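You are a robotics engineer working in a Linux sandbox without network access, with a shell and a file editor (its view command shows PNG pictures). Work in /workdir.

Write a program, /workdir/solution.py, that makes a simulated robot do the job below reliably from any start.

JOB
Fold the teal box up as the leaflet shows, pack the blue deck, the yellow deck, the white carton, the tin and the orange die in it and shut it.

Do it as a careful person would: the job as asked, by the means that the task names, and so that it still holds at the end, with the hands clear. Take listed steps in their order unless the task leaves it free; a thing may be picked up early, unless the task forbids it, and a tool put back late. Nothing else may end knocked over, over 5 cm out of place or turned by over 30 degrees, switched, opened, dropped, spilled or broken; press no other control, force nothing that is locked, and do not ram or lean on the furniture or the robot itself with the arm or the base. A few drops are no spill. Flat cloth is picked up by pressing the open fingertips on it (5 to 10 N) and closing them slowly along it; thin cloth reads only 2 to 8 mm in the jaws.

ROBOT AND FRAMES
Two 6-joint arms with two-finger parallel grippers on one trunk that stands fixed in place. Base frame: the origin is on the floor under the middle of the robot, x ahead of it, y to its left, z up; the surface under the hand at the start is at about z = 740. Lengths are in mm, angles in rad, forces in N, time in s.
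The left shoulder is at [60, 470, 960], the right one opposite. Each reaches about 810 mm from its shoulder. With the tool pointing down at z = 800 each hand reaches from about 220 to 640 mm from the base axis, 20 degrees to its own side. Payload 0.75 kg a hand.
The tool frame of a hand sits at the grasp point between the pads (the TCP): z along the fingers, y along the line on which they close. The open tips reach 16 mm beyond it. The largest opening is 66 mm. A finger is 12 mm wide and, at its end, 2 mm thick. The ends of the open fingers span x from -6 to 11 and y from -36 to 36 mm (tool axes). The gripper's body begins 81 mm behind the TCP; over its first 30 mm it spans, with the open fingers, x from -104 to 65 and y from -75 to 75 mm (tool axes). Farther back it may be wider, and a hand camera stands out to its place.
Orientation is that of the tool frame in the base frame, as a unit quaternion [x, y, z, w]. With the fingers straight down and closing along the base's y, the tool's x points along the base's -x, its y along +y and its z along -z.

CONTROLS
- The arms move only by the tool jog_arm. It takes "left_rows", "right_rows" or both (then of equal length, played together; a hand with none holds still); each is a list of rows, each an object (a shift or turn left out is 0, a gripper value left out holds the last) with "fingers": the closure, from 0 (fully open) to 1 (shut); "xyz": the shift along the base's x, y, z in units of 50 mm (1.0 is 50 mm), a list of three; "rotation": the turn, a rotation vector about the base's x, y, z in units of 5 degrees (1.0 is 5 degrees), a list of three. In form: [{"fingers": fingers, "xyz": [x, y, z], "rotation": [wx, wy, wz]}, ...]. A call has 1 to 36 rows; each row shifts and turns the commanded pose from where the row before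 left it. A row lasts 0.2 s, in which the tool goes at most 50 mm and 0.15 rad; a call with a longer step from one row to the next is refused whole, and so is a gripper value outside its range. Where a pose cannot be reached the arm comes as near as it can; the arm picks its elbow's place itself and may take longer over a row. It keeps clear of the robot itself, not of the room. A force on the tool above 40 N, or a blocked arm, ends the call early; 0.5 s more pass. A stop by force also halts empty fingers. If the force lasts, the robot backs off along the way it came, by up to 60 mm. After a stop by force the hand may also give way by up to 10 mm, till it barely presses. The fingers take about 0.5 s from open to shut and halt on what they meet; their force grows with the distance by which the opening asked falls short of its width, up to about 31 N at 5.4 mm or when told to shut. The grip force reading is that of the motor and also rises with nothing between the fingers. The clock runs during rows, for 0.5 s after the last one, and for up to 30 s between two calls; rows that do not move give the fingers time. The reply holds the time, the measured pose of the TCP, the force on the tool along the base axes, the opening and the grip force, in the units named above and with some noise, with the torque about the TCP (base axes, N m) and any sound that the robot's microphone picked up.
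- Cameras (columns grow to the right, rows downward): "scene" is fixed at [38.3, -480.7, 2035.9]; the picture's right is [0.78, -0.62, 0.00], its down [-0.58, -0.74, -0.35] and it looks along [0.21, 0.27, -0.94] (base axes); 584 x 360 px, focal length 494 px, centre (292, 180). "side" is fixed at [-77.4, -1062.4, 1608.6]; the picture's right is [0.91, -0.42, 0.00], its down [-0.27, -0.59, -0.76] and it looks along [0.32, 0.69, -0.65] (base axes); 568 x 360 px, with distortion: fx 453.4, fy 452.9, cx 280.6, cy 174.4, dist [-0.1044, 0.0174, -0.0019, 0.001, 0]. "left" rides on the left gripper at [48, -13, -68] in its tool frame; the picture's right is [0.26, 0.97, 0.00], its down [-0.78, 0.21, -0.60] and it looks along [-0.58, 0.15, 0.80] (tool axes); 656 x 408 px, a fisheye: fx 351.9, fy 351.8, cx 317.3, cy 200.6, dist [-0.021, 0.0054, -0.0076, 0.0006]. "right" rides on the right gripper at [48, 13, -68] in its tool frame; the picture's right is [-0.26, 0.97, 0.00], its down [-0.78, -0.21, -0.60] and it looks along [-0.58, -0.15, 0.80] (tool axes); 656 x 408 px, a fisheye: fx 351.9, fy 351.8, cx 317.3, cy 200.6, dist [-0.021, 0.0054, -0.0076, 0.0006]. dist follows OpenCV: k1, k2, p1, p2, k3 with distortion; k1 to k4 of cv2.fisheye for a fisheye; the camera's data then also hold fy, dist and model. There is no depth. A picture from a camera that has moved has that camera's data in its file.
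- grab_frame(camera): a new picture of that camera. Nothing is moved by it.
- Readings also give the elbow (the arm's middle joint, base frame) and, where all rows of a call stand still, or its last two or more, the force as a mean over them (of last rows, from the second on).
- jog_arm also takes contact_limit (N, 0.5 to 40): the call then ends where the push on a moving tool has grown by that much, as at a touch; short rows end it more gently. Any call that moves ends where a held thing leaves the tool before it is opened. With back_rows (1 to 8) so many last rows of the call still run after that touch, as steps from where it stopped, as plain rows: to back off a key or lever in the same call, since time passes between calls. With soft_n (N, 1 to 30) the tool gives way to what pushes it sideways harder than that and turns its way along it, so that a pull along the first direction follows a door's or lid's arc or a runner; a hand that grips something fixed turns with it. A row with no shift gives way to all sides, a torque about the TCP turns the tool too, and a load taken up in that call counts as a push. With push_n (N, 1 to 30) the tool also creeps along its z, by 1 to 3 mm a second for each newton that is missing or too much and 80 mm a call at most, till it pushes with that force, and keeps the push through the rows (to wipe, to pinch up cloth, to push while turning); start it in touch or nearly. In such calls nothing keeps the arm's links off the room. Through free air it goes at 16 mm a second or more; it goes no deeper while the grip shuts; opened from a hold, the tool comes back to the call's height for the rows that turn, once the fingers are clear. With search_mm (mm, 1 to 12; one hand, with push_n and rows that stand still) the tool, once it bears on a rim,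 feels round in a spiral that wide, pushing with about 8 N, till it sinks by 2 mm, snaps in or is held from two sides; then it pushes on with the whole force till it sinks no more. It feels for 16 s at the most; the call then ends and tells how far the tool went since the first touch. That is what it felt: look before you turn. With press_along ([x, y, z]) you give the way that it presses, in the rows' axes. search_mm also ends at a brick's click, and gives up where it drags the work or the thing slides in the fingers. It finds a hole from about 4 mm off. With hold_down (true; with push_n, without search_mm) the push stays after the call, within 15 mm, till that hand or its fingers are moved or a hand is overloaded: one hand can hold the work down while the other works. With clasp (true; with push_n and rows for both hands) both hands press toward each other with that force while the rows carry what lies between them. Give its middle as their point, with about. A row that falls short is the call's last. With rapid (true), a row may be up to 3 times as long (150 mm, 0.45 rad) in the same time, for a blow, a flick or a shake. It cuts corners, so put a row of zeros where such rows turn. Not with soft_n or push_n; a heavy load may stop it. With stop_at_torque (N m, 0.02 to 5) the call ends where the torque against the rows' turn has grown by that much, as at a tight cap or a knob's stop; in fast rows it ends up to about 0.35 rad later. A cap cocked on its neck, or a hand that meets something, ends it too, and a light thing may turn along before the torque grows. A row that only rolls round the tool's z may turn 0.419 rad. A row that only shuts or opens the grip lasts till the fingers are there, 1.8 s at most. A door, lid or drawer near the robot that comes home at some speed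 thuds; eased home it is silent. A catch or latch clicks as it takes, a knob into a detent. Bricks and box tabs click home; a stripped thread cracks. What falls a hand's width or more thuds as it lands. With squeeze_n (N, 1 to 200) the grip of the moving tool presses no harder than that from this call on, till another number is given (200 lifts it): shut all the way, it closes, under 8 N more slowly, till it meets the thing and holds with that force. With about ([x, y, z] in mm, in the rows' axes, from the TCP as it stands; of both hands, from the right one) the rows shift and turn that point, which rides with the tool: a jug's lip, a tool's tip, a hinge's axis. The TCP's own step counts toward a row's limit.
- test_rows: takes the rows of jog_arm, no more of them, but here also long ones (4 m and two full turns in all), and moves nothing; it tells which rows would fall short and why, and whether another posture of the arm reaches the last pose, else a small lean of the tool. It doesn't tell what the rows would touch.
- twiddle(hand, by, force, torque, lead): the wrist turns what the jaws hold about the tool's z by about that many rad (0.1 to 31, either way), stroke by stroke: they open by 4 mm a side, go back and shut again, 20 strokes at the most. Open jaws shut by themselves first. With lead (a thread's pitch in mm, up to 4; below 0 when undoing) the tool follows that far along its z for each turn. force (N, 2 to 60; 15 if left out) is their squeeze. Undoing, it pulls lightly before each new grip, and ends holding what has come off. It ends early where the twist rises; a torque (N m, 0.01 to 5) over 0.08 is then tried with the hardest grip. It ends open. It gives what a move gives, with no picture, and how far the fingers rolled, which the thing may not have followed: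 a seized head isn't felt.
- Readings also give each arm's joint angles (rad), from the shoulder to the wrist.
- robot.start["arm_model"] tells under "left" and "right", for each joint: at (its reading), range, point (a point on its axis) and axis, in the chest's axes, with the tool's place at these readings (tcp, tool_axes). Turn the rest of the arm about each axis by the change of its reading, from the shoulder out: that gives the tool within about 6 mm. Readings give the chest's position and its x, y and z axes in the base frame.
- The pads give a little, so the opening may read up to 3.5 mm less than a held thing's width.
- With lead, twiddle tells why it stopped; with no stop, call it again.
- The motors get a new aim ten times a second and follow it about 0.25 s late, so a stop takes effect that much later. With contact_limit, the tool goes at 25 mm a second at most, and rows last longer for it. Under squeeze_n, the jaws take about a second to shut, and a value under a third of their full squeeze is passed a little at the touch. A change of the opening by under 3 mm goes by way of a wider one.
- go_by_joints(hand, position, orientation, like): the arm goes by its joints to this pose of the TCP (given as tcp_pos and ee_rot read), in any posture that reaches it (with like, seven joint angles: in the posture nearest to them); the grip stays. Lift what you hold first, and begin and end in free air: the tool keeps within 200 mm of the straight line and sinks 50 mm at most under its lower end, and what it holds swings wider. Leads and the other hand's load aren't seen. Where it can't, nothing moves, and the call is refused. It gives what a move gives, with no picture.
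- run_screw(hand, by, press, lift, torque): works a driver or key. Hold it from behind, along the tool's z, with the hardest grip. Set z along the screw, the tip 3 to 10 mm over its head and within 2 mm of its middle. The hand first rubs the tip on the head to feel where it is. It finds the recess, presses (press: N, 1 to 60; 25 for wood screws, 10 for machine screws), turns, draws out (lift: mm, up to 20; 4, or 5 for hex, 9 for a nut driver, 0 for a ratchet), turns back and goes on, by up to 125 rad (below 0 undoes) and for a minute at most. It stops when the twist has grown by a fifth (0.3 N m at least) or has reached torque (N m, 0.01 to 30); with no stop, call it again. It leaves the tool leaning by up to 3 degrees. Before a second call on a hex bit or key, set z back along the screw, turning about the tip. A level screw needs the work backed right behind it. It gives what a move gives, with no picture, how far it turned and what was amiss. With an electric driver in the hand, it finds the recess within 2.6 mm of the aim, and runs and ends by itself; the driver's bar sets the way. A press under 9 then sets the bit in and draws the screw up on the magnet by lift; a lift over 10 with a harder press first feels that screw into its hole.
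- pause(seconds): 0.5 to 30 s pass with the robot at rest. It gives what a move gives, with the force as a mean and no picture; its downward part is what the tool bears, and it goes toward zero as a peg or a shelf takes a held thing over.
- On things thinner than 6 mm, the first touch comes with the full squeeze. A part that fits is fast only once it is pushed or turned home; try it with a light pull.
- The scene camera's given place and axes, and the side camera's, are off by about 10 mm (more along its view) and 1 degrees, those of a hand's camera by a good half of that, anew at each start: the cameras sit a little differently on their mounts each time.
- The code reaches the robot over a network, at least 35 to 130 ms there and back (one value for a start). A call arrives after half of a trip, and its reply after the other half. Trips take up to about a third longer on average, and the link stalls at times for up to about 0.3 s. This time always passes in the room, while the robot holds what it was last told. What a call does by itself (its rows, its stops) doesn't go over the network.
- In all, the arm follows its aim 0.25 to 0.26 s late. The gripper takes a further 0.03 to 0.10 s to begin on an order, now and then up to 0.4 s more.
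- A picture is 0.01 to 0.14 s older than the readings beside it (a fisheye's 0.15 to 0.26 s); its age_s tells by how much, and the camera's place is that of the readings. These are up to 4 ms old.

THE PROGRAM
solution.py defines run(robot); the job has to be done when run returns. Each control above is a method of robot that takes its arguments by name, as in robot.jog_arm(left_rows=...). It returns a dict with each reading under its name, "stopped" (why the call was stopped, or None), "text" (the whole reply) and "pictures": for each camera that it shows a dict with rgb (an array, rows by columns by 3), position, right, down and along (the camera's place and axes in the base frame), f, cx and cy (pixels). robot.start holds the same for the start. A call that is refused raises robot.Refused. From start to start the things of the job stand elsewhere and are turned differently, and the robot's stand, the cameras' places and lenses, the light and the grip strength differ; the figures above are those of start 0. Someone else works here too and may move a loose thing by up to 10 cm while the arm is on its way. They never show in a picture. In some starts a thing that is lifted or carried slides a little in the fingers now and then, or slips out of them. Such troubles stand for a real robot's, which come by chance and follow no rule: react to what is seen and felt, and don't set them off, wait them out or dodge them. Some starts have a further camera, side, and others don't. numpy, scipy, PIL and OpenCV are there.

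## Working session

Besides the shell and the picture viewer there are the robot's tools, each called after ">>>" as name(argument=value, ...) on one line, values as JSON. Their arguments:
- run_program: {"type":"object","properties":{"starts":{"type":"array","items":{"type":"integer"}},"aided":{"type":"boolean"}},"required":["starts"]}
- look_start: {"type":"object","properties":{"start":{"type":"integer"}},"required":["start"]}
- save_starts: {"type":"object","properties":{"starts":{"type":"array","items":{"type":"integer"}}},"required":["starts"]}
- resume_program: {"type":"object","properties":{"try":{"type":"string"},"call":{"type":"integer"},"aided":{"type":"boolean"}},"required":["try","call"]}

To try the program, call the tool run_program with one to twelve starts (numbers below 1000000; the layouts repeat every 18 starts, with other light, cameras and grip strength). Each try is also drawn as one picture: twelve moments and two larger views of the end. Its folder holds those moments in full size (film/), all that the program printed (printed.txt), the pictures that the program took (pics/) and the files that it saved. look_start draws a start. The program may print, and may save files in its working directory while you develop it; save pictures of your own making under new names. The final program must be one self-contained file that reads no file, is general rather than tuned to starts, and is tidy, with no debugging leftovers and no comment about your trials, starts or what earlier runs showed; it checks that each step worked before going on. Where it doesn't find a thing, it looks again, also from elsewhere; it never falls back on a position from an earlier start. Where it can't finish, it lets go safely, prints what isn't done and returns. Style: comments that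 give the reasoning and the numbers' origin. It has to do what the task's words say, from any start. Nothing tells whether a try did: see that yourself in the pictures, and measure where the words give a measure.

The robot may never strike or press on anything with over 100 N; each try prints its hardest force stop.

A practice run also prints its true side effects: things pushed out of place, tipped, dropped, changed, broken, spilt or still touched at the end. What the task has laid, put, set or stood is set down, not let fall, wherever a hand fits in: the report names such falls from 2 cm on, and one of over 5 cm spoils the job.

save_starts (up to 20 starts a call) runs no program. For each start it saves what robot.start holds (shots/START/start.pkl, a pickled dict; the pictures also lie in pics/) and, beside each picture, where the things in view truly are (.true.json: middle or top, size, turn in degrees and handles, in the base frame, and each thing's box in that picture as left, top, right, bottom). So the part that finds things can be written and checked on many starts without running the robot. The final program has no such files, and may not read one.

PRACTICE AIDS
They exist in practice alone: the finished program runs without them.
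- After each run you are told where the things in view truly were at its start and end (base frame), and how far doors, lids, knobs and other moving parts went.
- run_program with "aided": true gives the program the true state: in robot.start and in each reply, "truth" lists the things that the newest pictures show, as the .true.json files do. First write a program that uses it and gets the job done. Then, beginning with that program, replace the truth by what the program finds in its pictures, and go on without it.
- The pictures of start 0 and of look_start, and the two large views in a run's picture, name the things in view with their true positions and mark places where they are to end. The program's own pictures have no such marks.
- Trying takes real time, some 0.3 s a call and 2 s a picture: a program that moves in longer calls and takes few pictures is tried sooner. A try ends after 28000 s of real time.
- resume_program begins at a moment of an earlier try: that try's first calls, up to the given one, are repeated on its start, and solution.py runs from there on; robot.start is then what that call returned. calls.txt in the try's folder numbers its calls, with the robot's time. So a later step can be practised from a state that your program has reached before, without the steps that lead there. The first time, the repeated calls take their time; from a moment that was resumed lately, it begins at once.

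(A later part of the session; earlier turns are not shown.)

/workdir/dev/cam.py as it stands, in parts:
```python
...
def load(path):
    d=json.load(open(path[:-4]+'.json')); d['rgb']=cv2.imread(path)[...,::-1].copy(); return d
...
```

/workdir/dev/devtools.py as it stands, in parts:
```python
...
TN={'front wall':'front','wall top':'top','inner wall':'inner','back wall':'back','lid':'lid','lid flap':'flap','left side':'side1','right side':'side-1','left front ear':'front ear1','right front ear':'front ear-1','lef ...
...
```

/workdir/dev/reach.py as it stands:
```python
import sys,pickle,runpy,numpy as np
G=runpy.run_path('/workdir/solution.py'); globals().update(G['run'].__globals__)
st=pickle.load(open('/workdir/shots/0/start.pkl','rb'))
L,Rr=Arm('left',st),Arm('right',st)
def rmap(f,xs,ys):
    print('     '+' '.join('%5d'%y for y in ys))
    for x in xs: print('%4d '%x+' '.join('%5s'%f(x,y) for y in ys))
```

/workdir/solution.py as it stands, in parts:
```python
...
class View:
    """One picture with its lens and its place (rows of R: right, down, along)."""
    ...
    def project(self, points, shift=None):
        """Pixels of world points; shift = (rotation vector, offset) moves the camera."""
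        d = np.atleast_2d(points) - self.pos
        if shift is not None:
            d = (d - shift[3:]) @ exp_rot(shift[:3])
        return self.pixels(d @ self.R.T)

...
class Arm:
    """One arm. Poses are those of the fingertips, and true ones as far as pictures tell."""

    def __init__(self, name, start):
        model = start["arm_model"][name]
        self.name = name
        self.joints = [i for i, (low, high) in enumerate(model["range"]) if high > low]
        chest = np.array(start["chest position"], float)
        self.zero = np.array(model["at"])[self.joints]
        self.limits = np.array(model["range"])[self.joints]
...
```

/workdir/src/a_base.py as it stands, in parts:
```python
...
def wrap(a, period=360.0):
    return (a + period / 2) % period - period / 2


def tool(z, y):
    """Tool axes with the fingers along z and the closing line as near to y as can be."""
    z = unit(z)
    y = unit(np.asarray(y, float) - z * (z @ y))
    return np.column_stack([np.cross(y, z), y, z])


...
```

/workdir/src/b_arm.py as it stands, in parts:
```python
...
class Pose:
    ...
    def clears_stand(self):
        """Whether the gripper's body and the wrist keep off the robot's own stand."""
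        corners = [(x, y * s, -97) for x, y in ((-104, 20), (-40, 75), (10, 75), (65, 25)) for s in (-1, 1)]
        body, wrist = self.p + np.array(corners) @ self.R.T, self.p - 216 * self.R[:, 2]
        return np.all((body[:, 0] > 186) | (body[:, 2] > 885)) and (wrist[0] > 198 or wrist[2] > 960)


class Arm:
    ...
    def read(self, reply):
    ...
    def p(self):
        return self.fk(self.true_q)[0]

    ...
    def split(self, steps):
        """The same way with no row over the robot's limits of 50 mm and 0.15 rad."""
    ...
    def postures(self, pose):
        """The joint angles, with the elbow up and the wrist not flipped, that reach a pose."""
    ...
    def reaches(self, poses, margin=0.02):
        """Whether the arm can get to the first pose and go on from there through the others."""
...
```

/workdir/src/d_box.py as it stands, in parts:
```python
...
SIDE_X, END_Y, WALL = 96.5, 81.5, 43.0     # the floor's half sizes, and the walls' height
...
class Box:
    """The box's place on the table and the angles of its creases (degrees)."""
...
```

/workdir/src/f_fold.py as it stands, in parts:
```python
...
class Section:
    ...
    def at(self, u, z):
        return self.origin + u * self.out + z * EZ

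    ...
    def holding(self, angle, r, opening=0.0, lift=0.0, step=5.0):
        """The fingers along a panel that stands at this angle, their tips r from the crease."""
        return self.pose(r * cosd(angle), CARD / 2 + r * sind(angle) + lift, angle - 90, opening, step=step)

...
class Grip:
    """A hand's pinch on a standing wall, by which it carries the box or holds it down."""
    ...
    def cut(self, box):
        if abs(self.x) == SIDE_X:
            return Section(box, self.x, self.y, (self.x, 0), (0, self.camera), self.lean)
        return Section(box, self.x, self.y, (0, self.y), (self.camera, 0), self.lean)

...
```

```bash
cd /workdir; python3 - <<'E'
exec(open('/workdir/dev/reach.py').read())
b=Box(404,-155,15)
for s,goal in ((1,(402,-175,0)),(-1,(378,-175,0))):
 for lean in (0,15,25):
  for y in (-10,-35):
    for camera in (-1,1):
        g=Grip(None,'right',s*SIDE_X,y,camera,-camera*lean)
        P=[g.cut(b).holding(75,75)]+[g.cut(b).holding(a,17,0,1) for a in (75,90)]+[g.cut(Box(*goal)).holding(a,17,0,1) for a in (90,143)]
        print(s,y,camera,lean,Rr.reaches(P),[None if (q:=Rr.postures(p)) is None else (q[[2,3,4,5]]*100).astype(int).tolist()+[int(p.clears_stand())] for p in P])
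E
```

```text
1 -10 -1 0 False [None, None, [104, 0, 116, -118, 1], [123, 0, 107, -98, 1], [193, -185, 67, 96, 1]]
1 -10 1 0 False [None, None, [107, 0, 115, 194, 1], [126, 0, 105, 213, 1], [195, -189, 67, -214, 1]]
1 -35 -1 0 False [None, None, [111, 0, 113, -122, 1], [132, 0, 103, -102, 1], None]
1 -35 1 0 False [None, None, [113, 0, 112, 190, 1], [134, 0, 101, 209, 1], None]
1 -10 -1 15 False [None, [66, 32, 152, -131, 1], [118, 29, 103, -142, 1], [141, 30, 87, -126, 1], None]
1 -10 1 15 False [None, [69, 31, 151, 180, 1], [120, 29, 102, 169, 1], [143, 30, 86, 185, 1], None]
1 -35 -1 15 False [[45, 31, 172, -130, 1], [74, 31, 150, -136, 1], [123, 29, 102, -147, 1], [147, 31, 85, -132, 1], None]
1 -35 1 15 False [[50, 31, 170, 181, 1], [76, 31, 148, 175, 1], [124, 30, 101, 164, 1], [149, 32, 84, 179, 1], None]
1 -10 -1 25 False [[57, 47, 161, -133, 1], [80, 48, 143, -142, 1], [125, 51, 99, -161, 1], [150, 56, 80, -152, 1], None]
1 -10 1 25 False [[61, 47, 159, 178, 1], [82, 48, 142, 170, 1], [126, 51, 99, 150, 1], [151, 57, 79, 159, 1], None]
1 -35 -1 25 False [[64, 47, 160, -138, 1], [84, 47, 142, -146, 1], [128, 51, 100, -167, 1], [155, 57, 80, -158, 1], None]
1 -35 1 25 False [[67, 47, 159, 173, 1], [86, 47, 141, 165, 1], [129, 51, 99, 145, 1], [156, 58, 79, 152, 1], None]
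-1 -10 -1 0 True [[220, -32, 56, -60, 1], [217, -42, 41, -51, 1], [198, 0, 70, -98, 1], [204, 0, 67, -65, 1], [136, 48, 164, -113, 1]]
-1 -10 1 0 True [[222, -31, 55, 251, 1], [219, -42, 39, 260, 1], [199, 0, 69, 213, 1], [207, 0, 66, 247, 1], [139, 47, 163, 199, 1]]
-1 -35 -1 0 True [[226, -31, 53, -66, 1], [223, -42, 37, -56, 1], [203, 0, 67, -104, 1], [212, 0, 63, -69, 1], [144, 44, 161, -117, 1]]
-1 -35 1 0 True [[228, -30, 52, 245, 1], [225, -42, 35, 255, 1], [205, 0, 67, 207, 1], [215, 0, 62, 242, 1], [146, 43, 160, 194, 1]]
-1 -10 -1 15 False [[232, 25, 33, -127, 1], [230, 55, 18, -159, 1], [209, 44, 56, -149, 1], [221, 44, 42, -115, 1], [154, 65, 148, -124, 1]]
-1 -10 1 15 False [[234, 29, 32, 180, 1], [231, 63, 17, 143, 1], [210, 46, 56, 161, 1], [224, 47, 40, 194, 1], [157, 65, 147, 187, 1]]
-1 -35 -1 15 False [[237, 34, 33, -142, 1], [234, 71, 18, -183, 1], [213, 46, 56, -157, 1], [228, 49, 40, -126, 1], [160, 62, 147, -129, 1]]
-1 -35 1 15 False [[238, 38, 33, 165, 1], [235, 79, 18, 120, 1], [214, 47, 56, 153, 1], [230, 52, 39, 183, 1], [163, 61, 146, 183, 1]]
-1 -10 -1 25 True [[238, 96, 34, -206, 1], [235, 147, 29, -261, 1], [215, 81, 57, -191, 1], [231, 105, 37, -181, 1], [166, 79, 140, -135, 1]]
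-1 -10 1 25 True [[239, 100, 35, 101, 1], [235, 150, 30, 46, 1], [216, 83, 57, 118, 1], [233, 109, 36, 125, 1], [169, 78, 139, 176, 1]]
-1 -35 -1 25 True [[242, 99, 38, -216, 1], [238, 147, 32, -268, 1], [218, 81, 58, -198, 1], [237, 109, 38, -193, 1], [171, 75, 139, -139, 1]]
-1 -35 1 25 True [[243, 103, 38, 91, 1], [239, 149, 33, 40, 1], [219, 82, 58, 112, 1], [239, 114, 38, 114, 1], [173, 75, 139, 172, 1]]
```

```bash
cd /workdir; cat > dev/shots.py <<'E'
import sys,pickle,runpy,json,numpy as np,cv2
_G=runpy.run_path('/workdir/solution.py'); globals().update(_G['run'].__globals__)
def shot(s):
    st=pickle.load(open(f'/workdir/shots/{s}/start.pkl','rb')); th={}
    for c in st['pictures']:
        for t in json.load(open(f'/workdir/shots/{s}/pics/000_{c}.true.json'))['things']: th[t['name']]=t
    return st,th
def sheet(ims,cols,w=1900):
    ims=list(ims)
    while len(ims)%cols: ims.append(ims[0]*0)
    g=np.vstack([np.hstack(ims[i:i+cols]) for i in range(0,len(ims),cols)])
    if g.shape[1]>w: g=cv2.resize(g,None,fx=w/g.shape[1],fy=w/g.shape[1],interpolation=cv2.INTER_AREA)
    cv2.imwrite('/tmp/a.png',g[...,::-1])
E
python3 - <<'E'
exec(open('/workdir/dev/shots.py').read())
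ims=[]
for s in range(18):
    st,th=shot(s); v=View('scene',st['pictures']['scene'])
    X,Y=np.mgrid[800:100:-3.,650:-800:-3.]
    uv=v.project(np.c_[X.ravel(),Y.ravel(),np.full(X.size,740.)]).reshape(*X.shape,2).astype(np.float32)
    im=cv2.remap(v.rgb,uv,None,cv2.INTER_LINEAR)
    for x in (200,300,400): cv2.line(im,(0,(800-x)//3),(500,(800-x)//3),(255,255,0),1)
    cv2.line(im,(650//3,0),(650//3,300),(255,255,0),1)
    cv2.putText(im,str(s),(4,20),0,.7,(255,255,255),2); ims.append(im)
sheet(ims,4)
E
```

```text
(no output)
```

View /tmp/a.png

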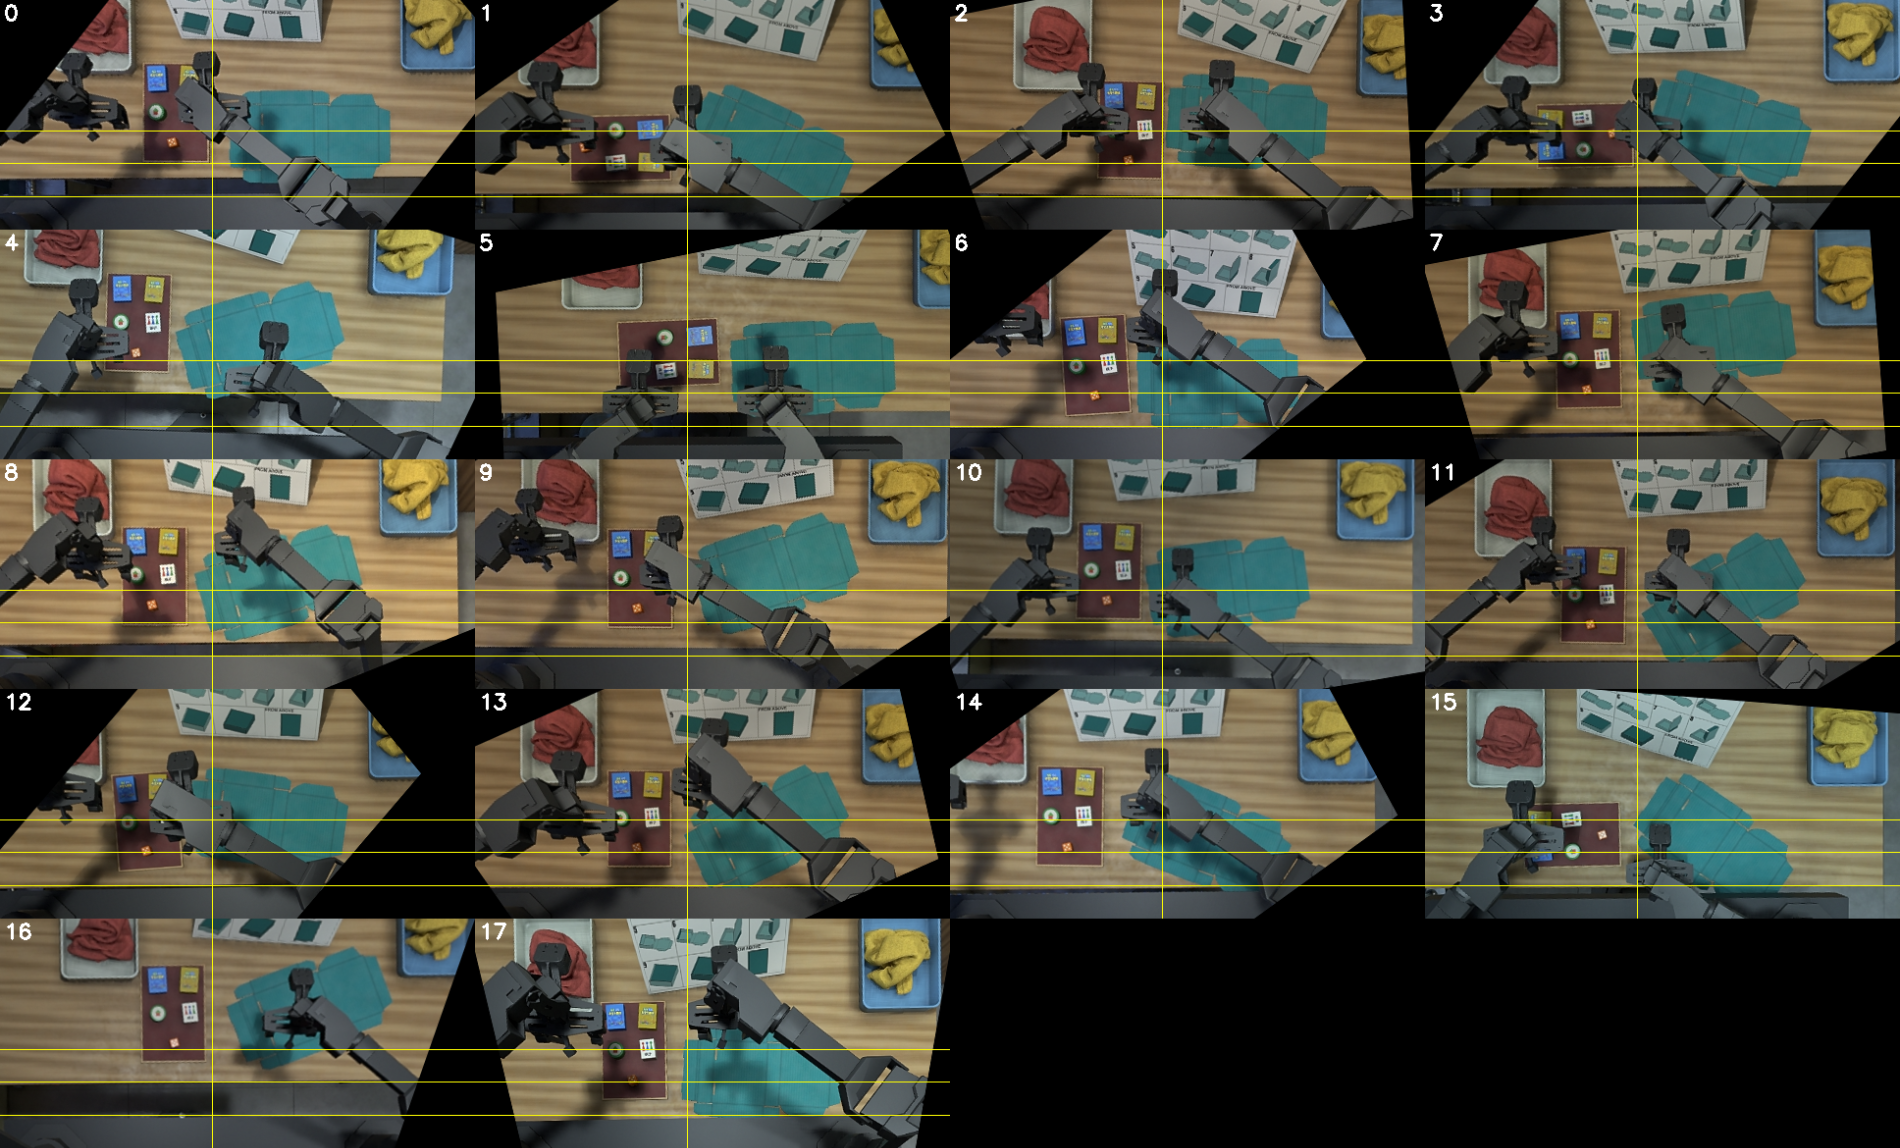

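```bash
cd /workdir; python3 - <<'E'
exec(open('/workdir/dev/shots.py').read())
# chroma scatter of all pixels for several cameras
ims=[]
for s,c in [(s,c) for s in (0,2,4,6,8,10,13,16) for c in ('scene','left','right')]:
    st,th=shot(s); rgb=cv2.GaussianBlur(st['pictures'][c]['rgb'],(0,0),1).astype(float).reshape(-1,3)
    a=np.log((rgb[:,1]+8)/(rgb[:,0]+8)); b=np.log((rgb[:,2]+8)/(rgb[:,1]+8))
    im=np.full((300,300,3),255,np.uint8)
    u=np.clip(150+a*100,0,299).astype(int); v=np.clip(100-b*100,0,299).astype(int)
    n=np.zeros((300,300)); np.add.at(n,(v,u),1); acc=np.zeros((300,300,3)); np.add.at(acc,(v,u),rgb)
    im[n>=2]=(acc[n>=2]/n[n>=2][:,None]).astype(np.uint8)
    for k in (50,100,150,200,250): im[k,::3]=0; im[::3,k]=0
    im[100,:]=0; im[:,150]=0
    cv2.putText(im,f'{s}{c}',(4,20),0,.6,(0,0,0),1); ims.append(im)
sheet(ims,6)
E
```

```text
(no output)
```

View /tmp/a.png

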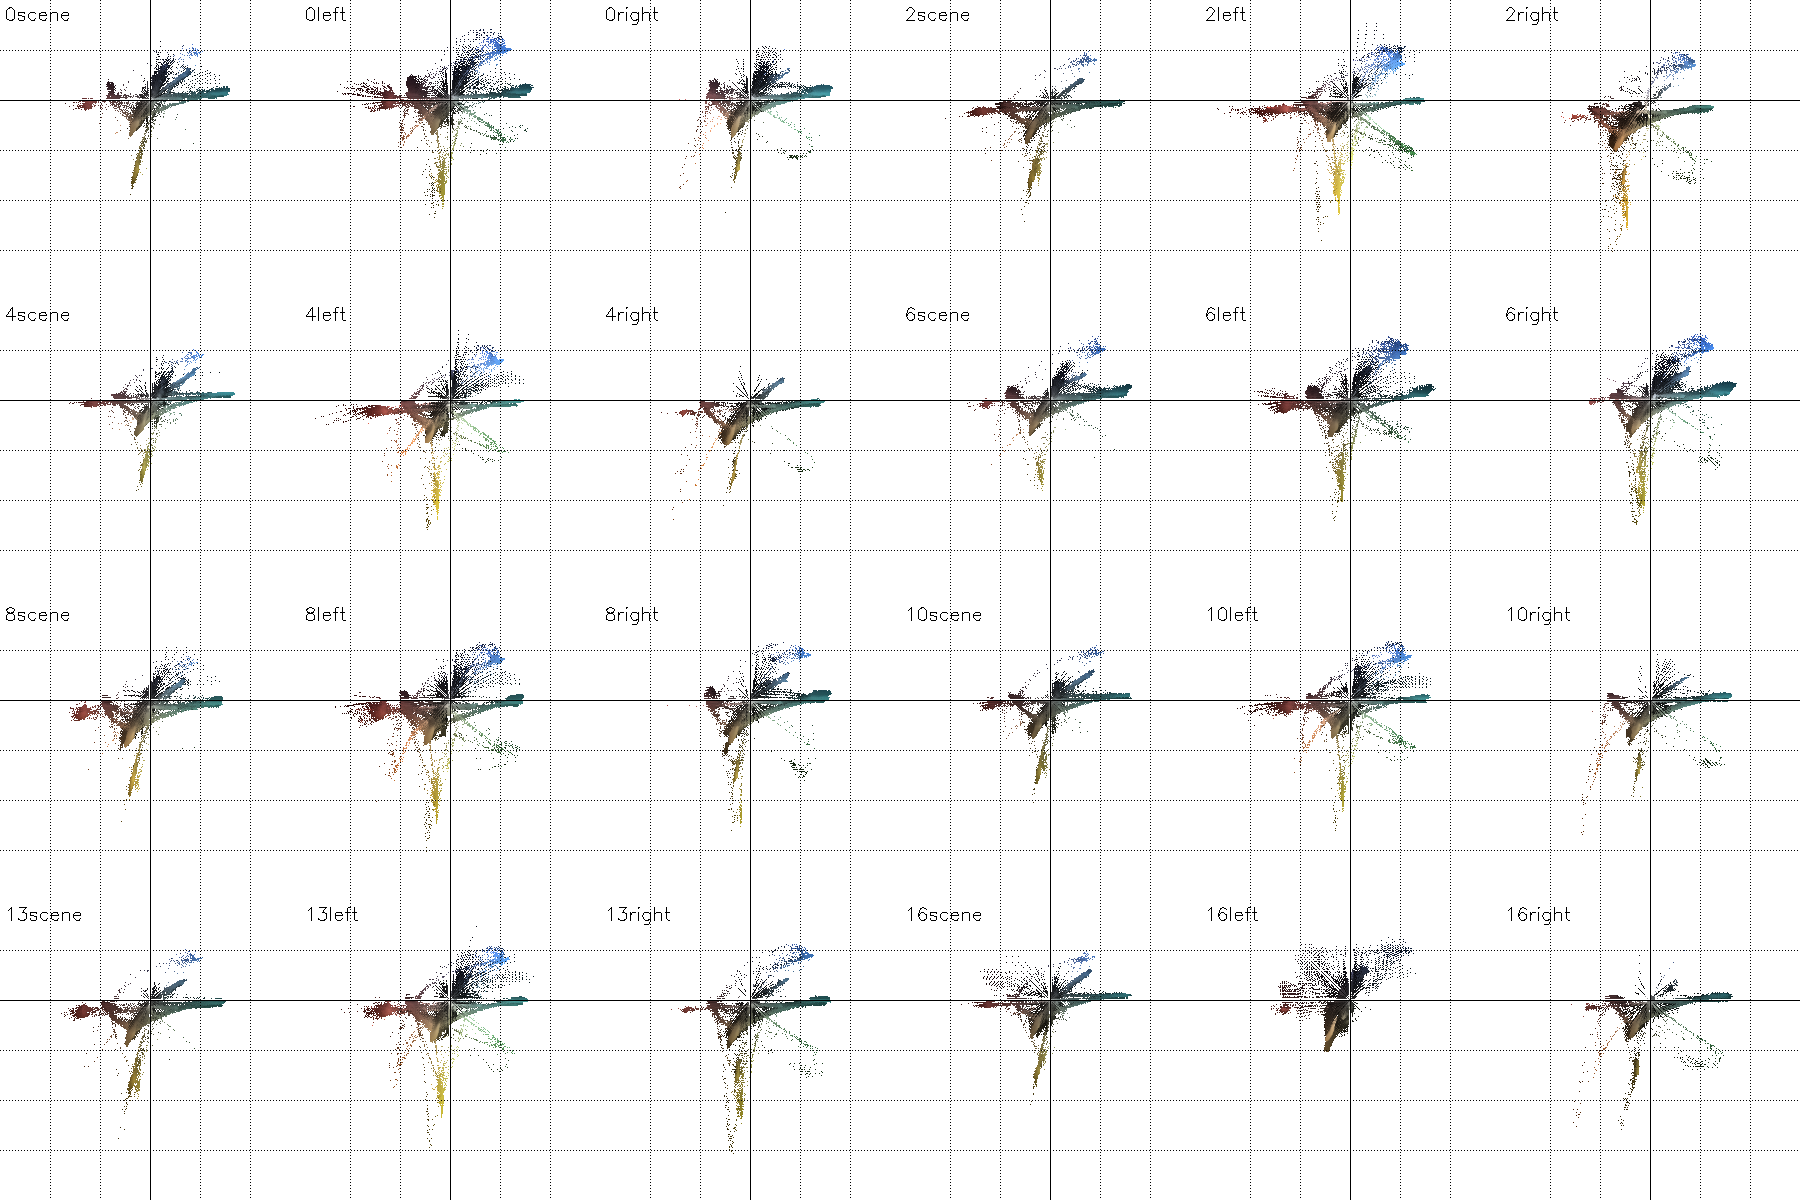

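```bash
cd /workdir; cat > dev/data.py <<'E'
exec(open('/workdir/dev/shots.py').read())
import glob,os
def load(run):
    """list of (n,view,believed box,truth)"""
    run=sorted(glob.glob('/workdir/runs/'+run+'*'))[-1]
    log,views=pickle.load(open(run+'/log.pkl','rb'))
    fs=[f for f in sorted(glob.glob(run+'/pics/*.png'),key=lambda f:int(os.path.basename(f).split('_')[0])) if '/000_' not in f]
    ns=[n for n,name,k,r in log if name=='grab_frame']; fs=dict(zip(ns,fs[-len(ns):]))
    ck=sorted(glob.glob(run+'/ck_*.pkl')); arms=pickle.load(open(ck[0],'rb'))[2]['rig'].arms if ck else None
    out=[]
    for n,cam,pos,R,q,op,box,T in views:
        f=fs[n]; assert cam in f,(f,cam)
        pic=json.load(open(f[:-4]+'.json')); pic=pic.get('camera',pic) if isinstance(pic.get('camera'),dict) else pic
        pic['rgb']=cv2.imread(f)[...,::-1].copy(); v=View(cam,pic); v.pos,v.R,v.opening,v.q=pos,R,op,q
        if arms and cam in arms:
            a=arms[cam]; v.tool=R.T@a.camera_axes; v.tips=pos-v.tool@a.camera_at
        b=Box(*box[:3]); b.angle=dict(box[3]); out.append((n,v,b,T))
    return out
def truth_box(b,T):
    o=Box(b.x,b.y,b.yaw); o.angle=dict(b.angle)
    if 'teal box' in T: t=T['teal box']; o.x,o.y,o.yaw=t['centre'][0],t['centre'][1],wrap(t['yaw']-180)
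    for n,u in T.items():
        if n[9:] in TN: o.angle[TN[n[9:]]]=u['now']
    return o
E
cat runs/040_start2/pics/048_right.json; python3 - <<'E'
exec(open('/workdir/dev/data.py').read())
D=load('040_start2')+load('062')
ims=[]
for i in (1,4,7,12,15,21,25,30,50):
    n,v,b,T=D[i]; im=(255*(v.rgb/255.)**.6).astype(np.uint8).copy()
    for side in (-1,1):
        P=np.array([(7,-1.5,2),(-7,-1.5,2),(7,4,2),(-22,-1.5,-70),(19,27,-36),(27,46,-42),(32,62,-70),(20,-1.5,-70)])+[0,v.opening/2,0]
        P=P*[1,side,1]; P=np.concatenate([np.linspace(p,q,8) for p in P for q in P])
        uv=v.project(v.tips+P@v.tool.T); h=cv2.convexHull(uv.astype(np.int32)); cv2.polylines(im,[h],True,(255,0,0),1)
    cv2.putText(im,'%d %s %.0f'%(n,v.name,v.opening),(4,20),0,.6,(255,255,0),2); ims.append(im)
sheet(ims,3)
E
```

```text
{"position": [503.4, -245.9, 898.7], "right": [-0.9621, 0.2629, -0.0719], "down": [0.1687, 0.782, 0.6], "along": [0.214, 0.5651, -0.7968], "f": 351.9, "cx": 317.3, "cy": 200.6, "fy": 351.8, "dist": [-0.021, 0.0054, -0.0076, 0.0006], "model": "fisheye", "age_s": 0.224}
```

View /tmp/a.png

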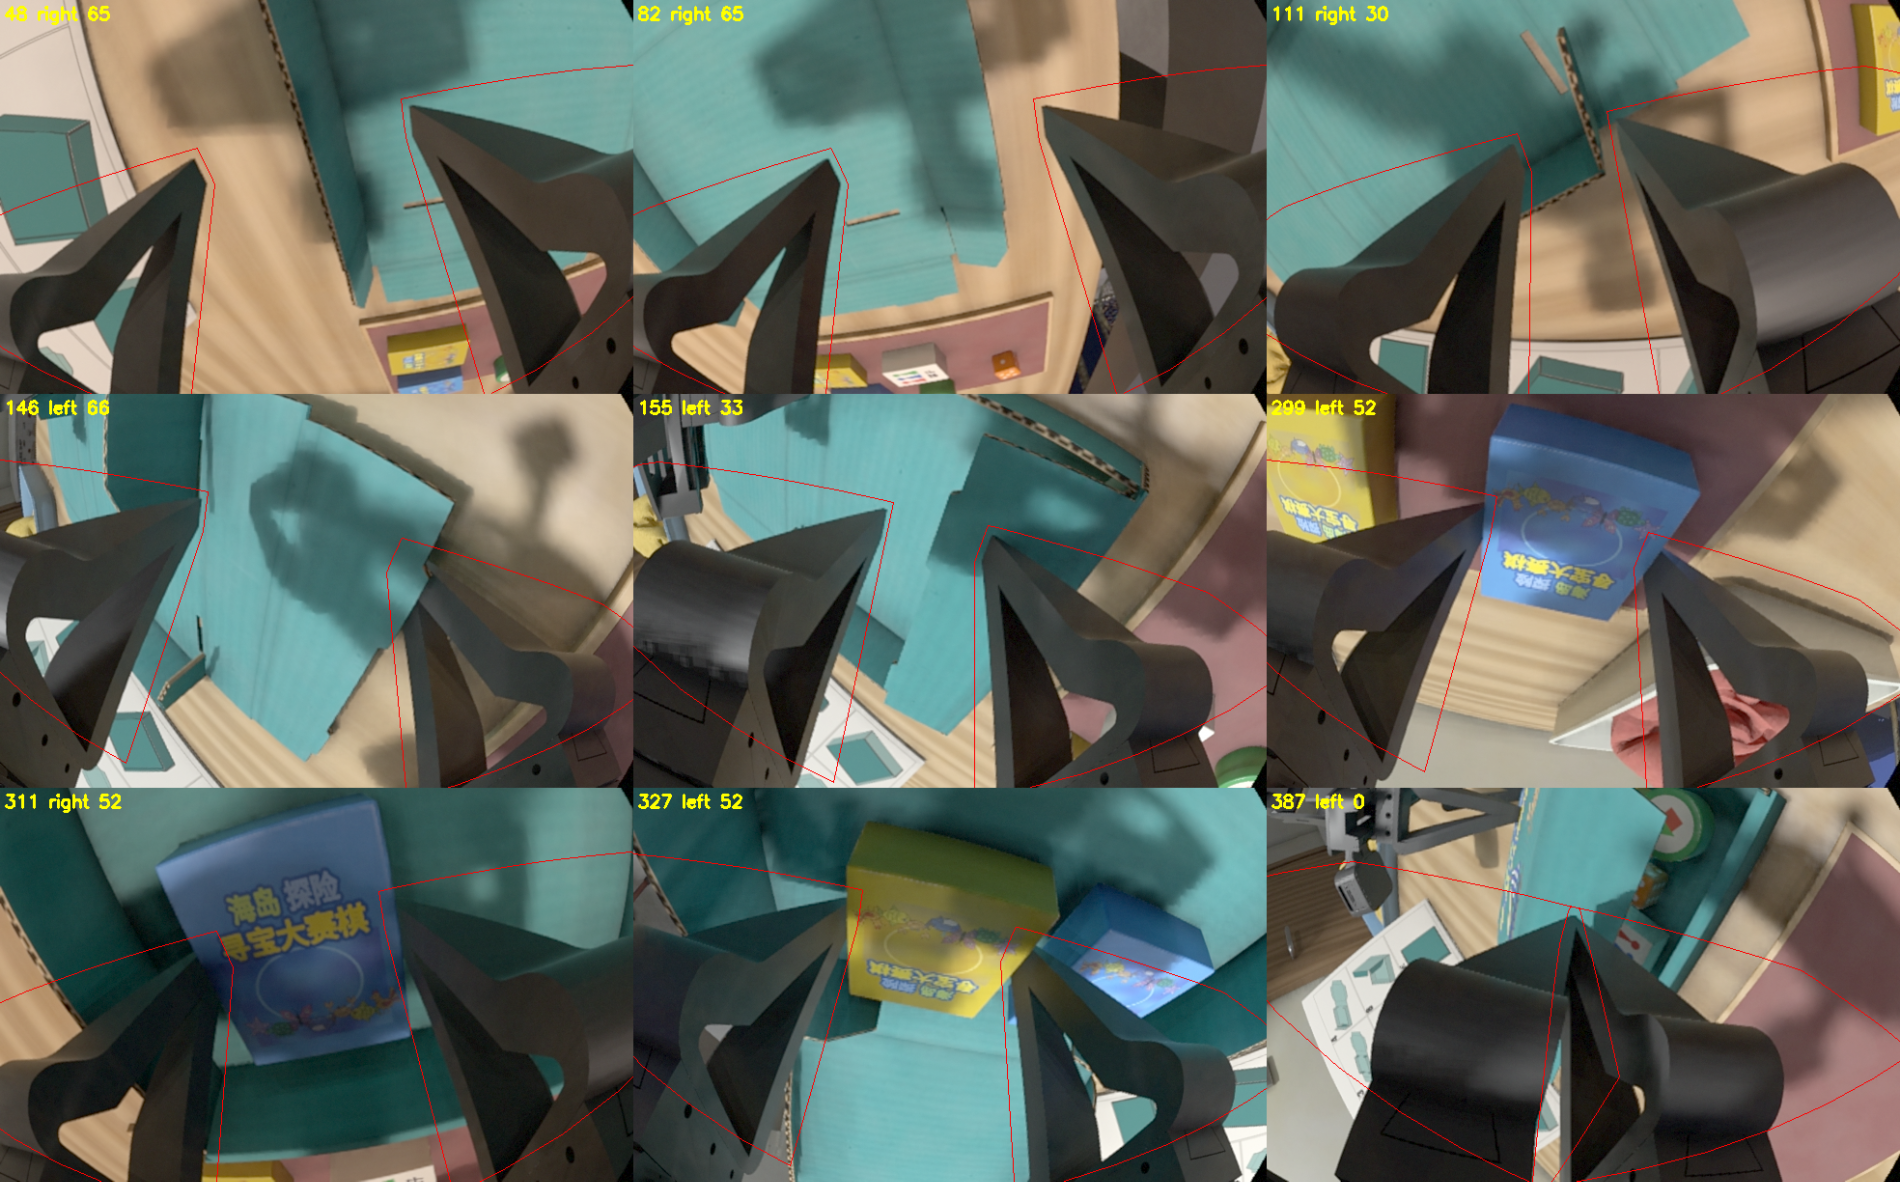

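```bash
cd /workdir; python3 - <<'E'
exec(open('/workdir/dev/data.py').read())
D=load('040_start2')+load('062')
ims=[]
for i in (1,4,7,12,15,21,25,30,50):
    n,v,b,T=D[i]; im=(255*(v.rgb/255.)**.6).astype(np.uint8).copy()
    for side in (-1,1):
      for P in ([(6.5,-1,1.5),(-6.5,-1,1.5),(6.5,3,1.5),(-22,0,-75),(14,21,-40),(20,0,-80),(-22,20,-75)],
                [(-22,12,-47),(20,12,-47),(-22,32,-44),(20,32,-44),(-22,45,-55),(20,45,-55),(-30,5,-100),(20,5,-100),(20,50,-100),(-30,50,-100)]):
        P=np.array(P)+[0,v.opening/2,0]
        P=P*[1,side,1]; P=np.concatenate([np.linspace(p,q,8) for p in P for q in P])
        uv=v.project(v.tips+P@v.tool.T); h=cv2.convexHull(uv.astype(np.int32)); cv2.polylines(im,[h],True,(255,0,0),1)
    cv2.putText(im,'%d %s %.0f'%(n,v.name,v.opening),(4,20),0,.6,(255,255,0),2); ims.append(im)
sheet(ims,3,1500)
E
```

```text
(no output)
```

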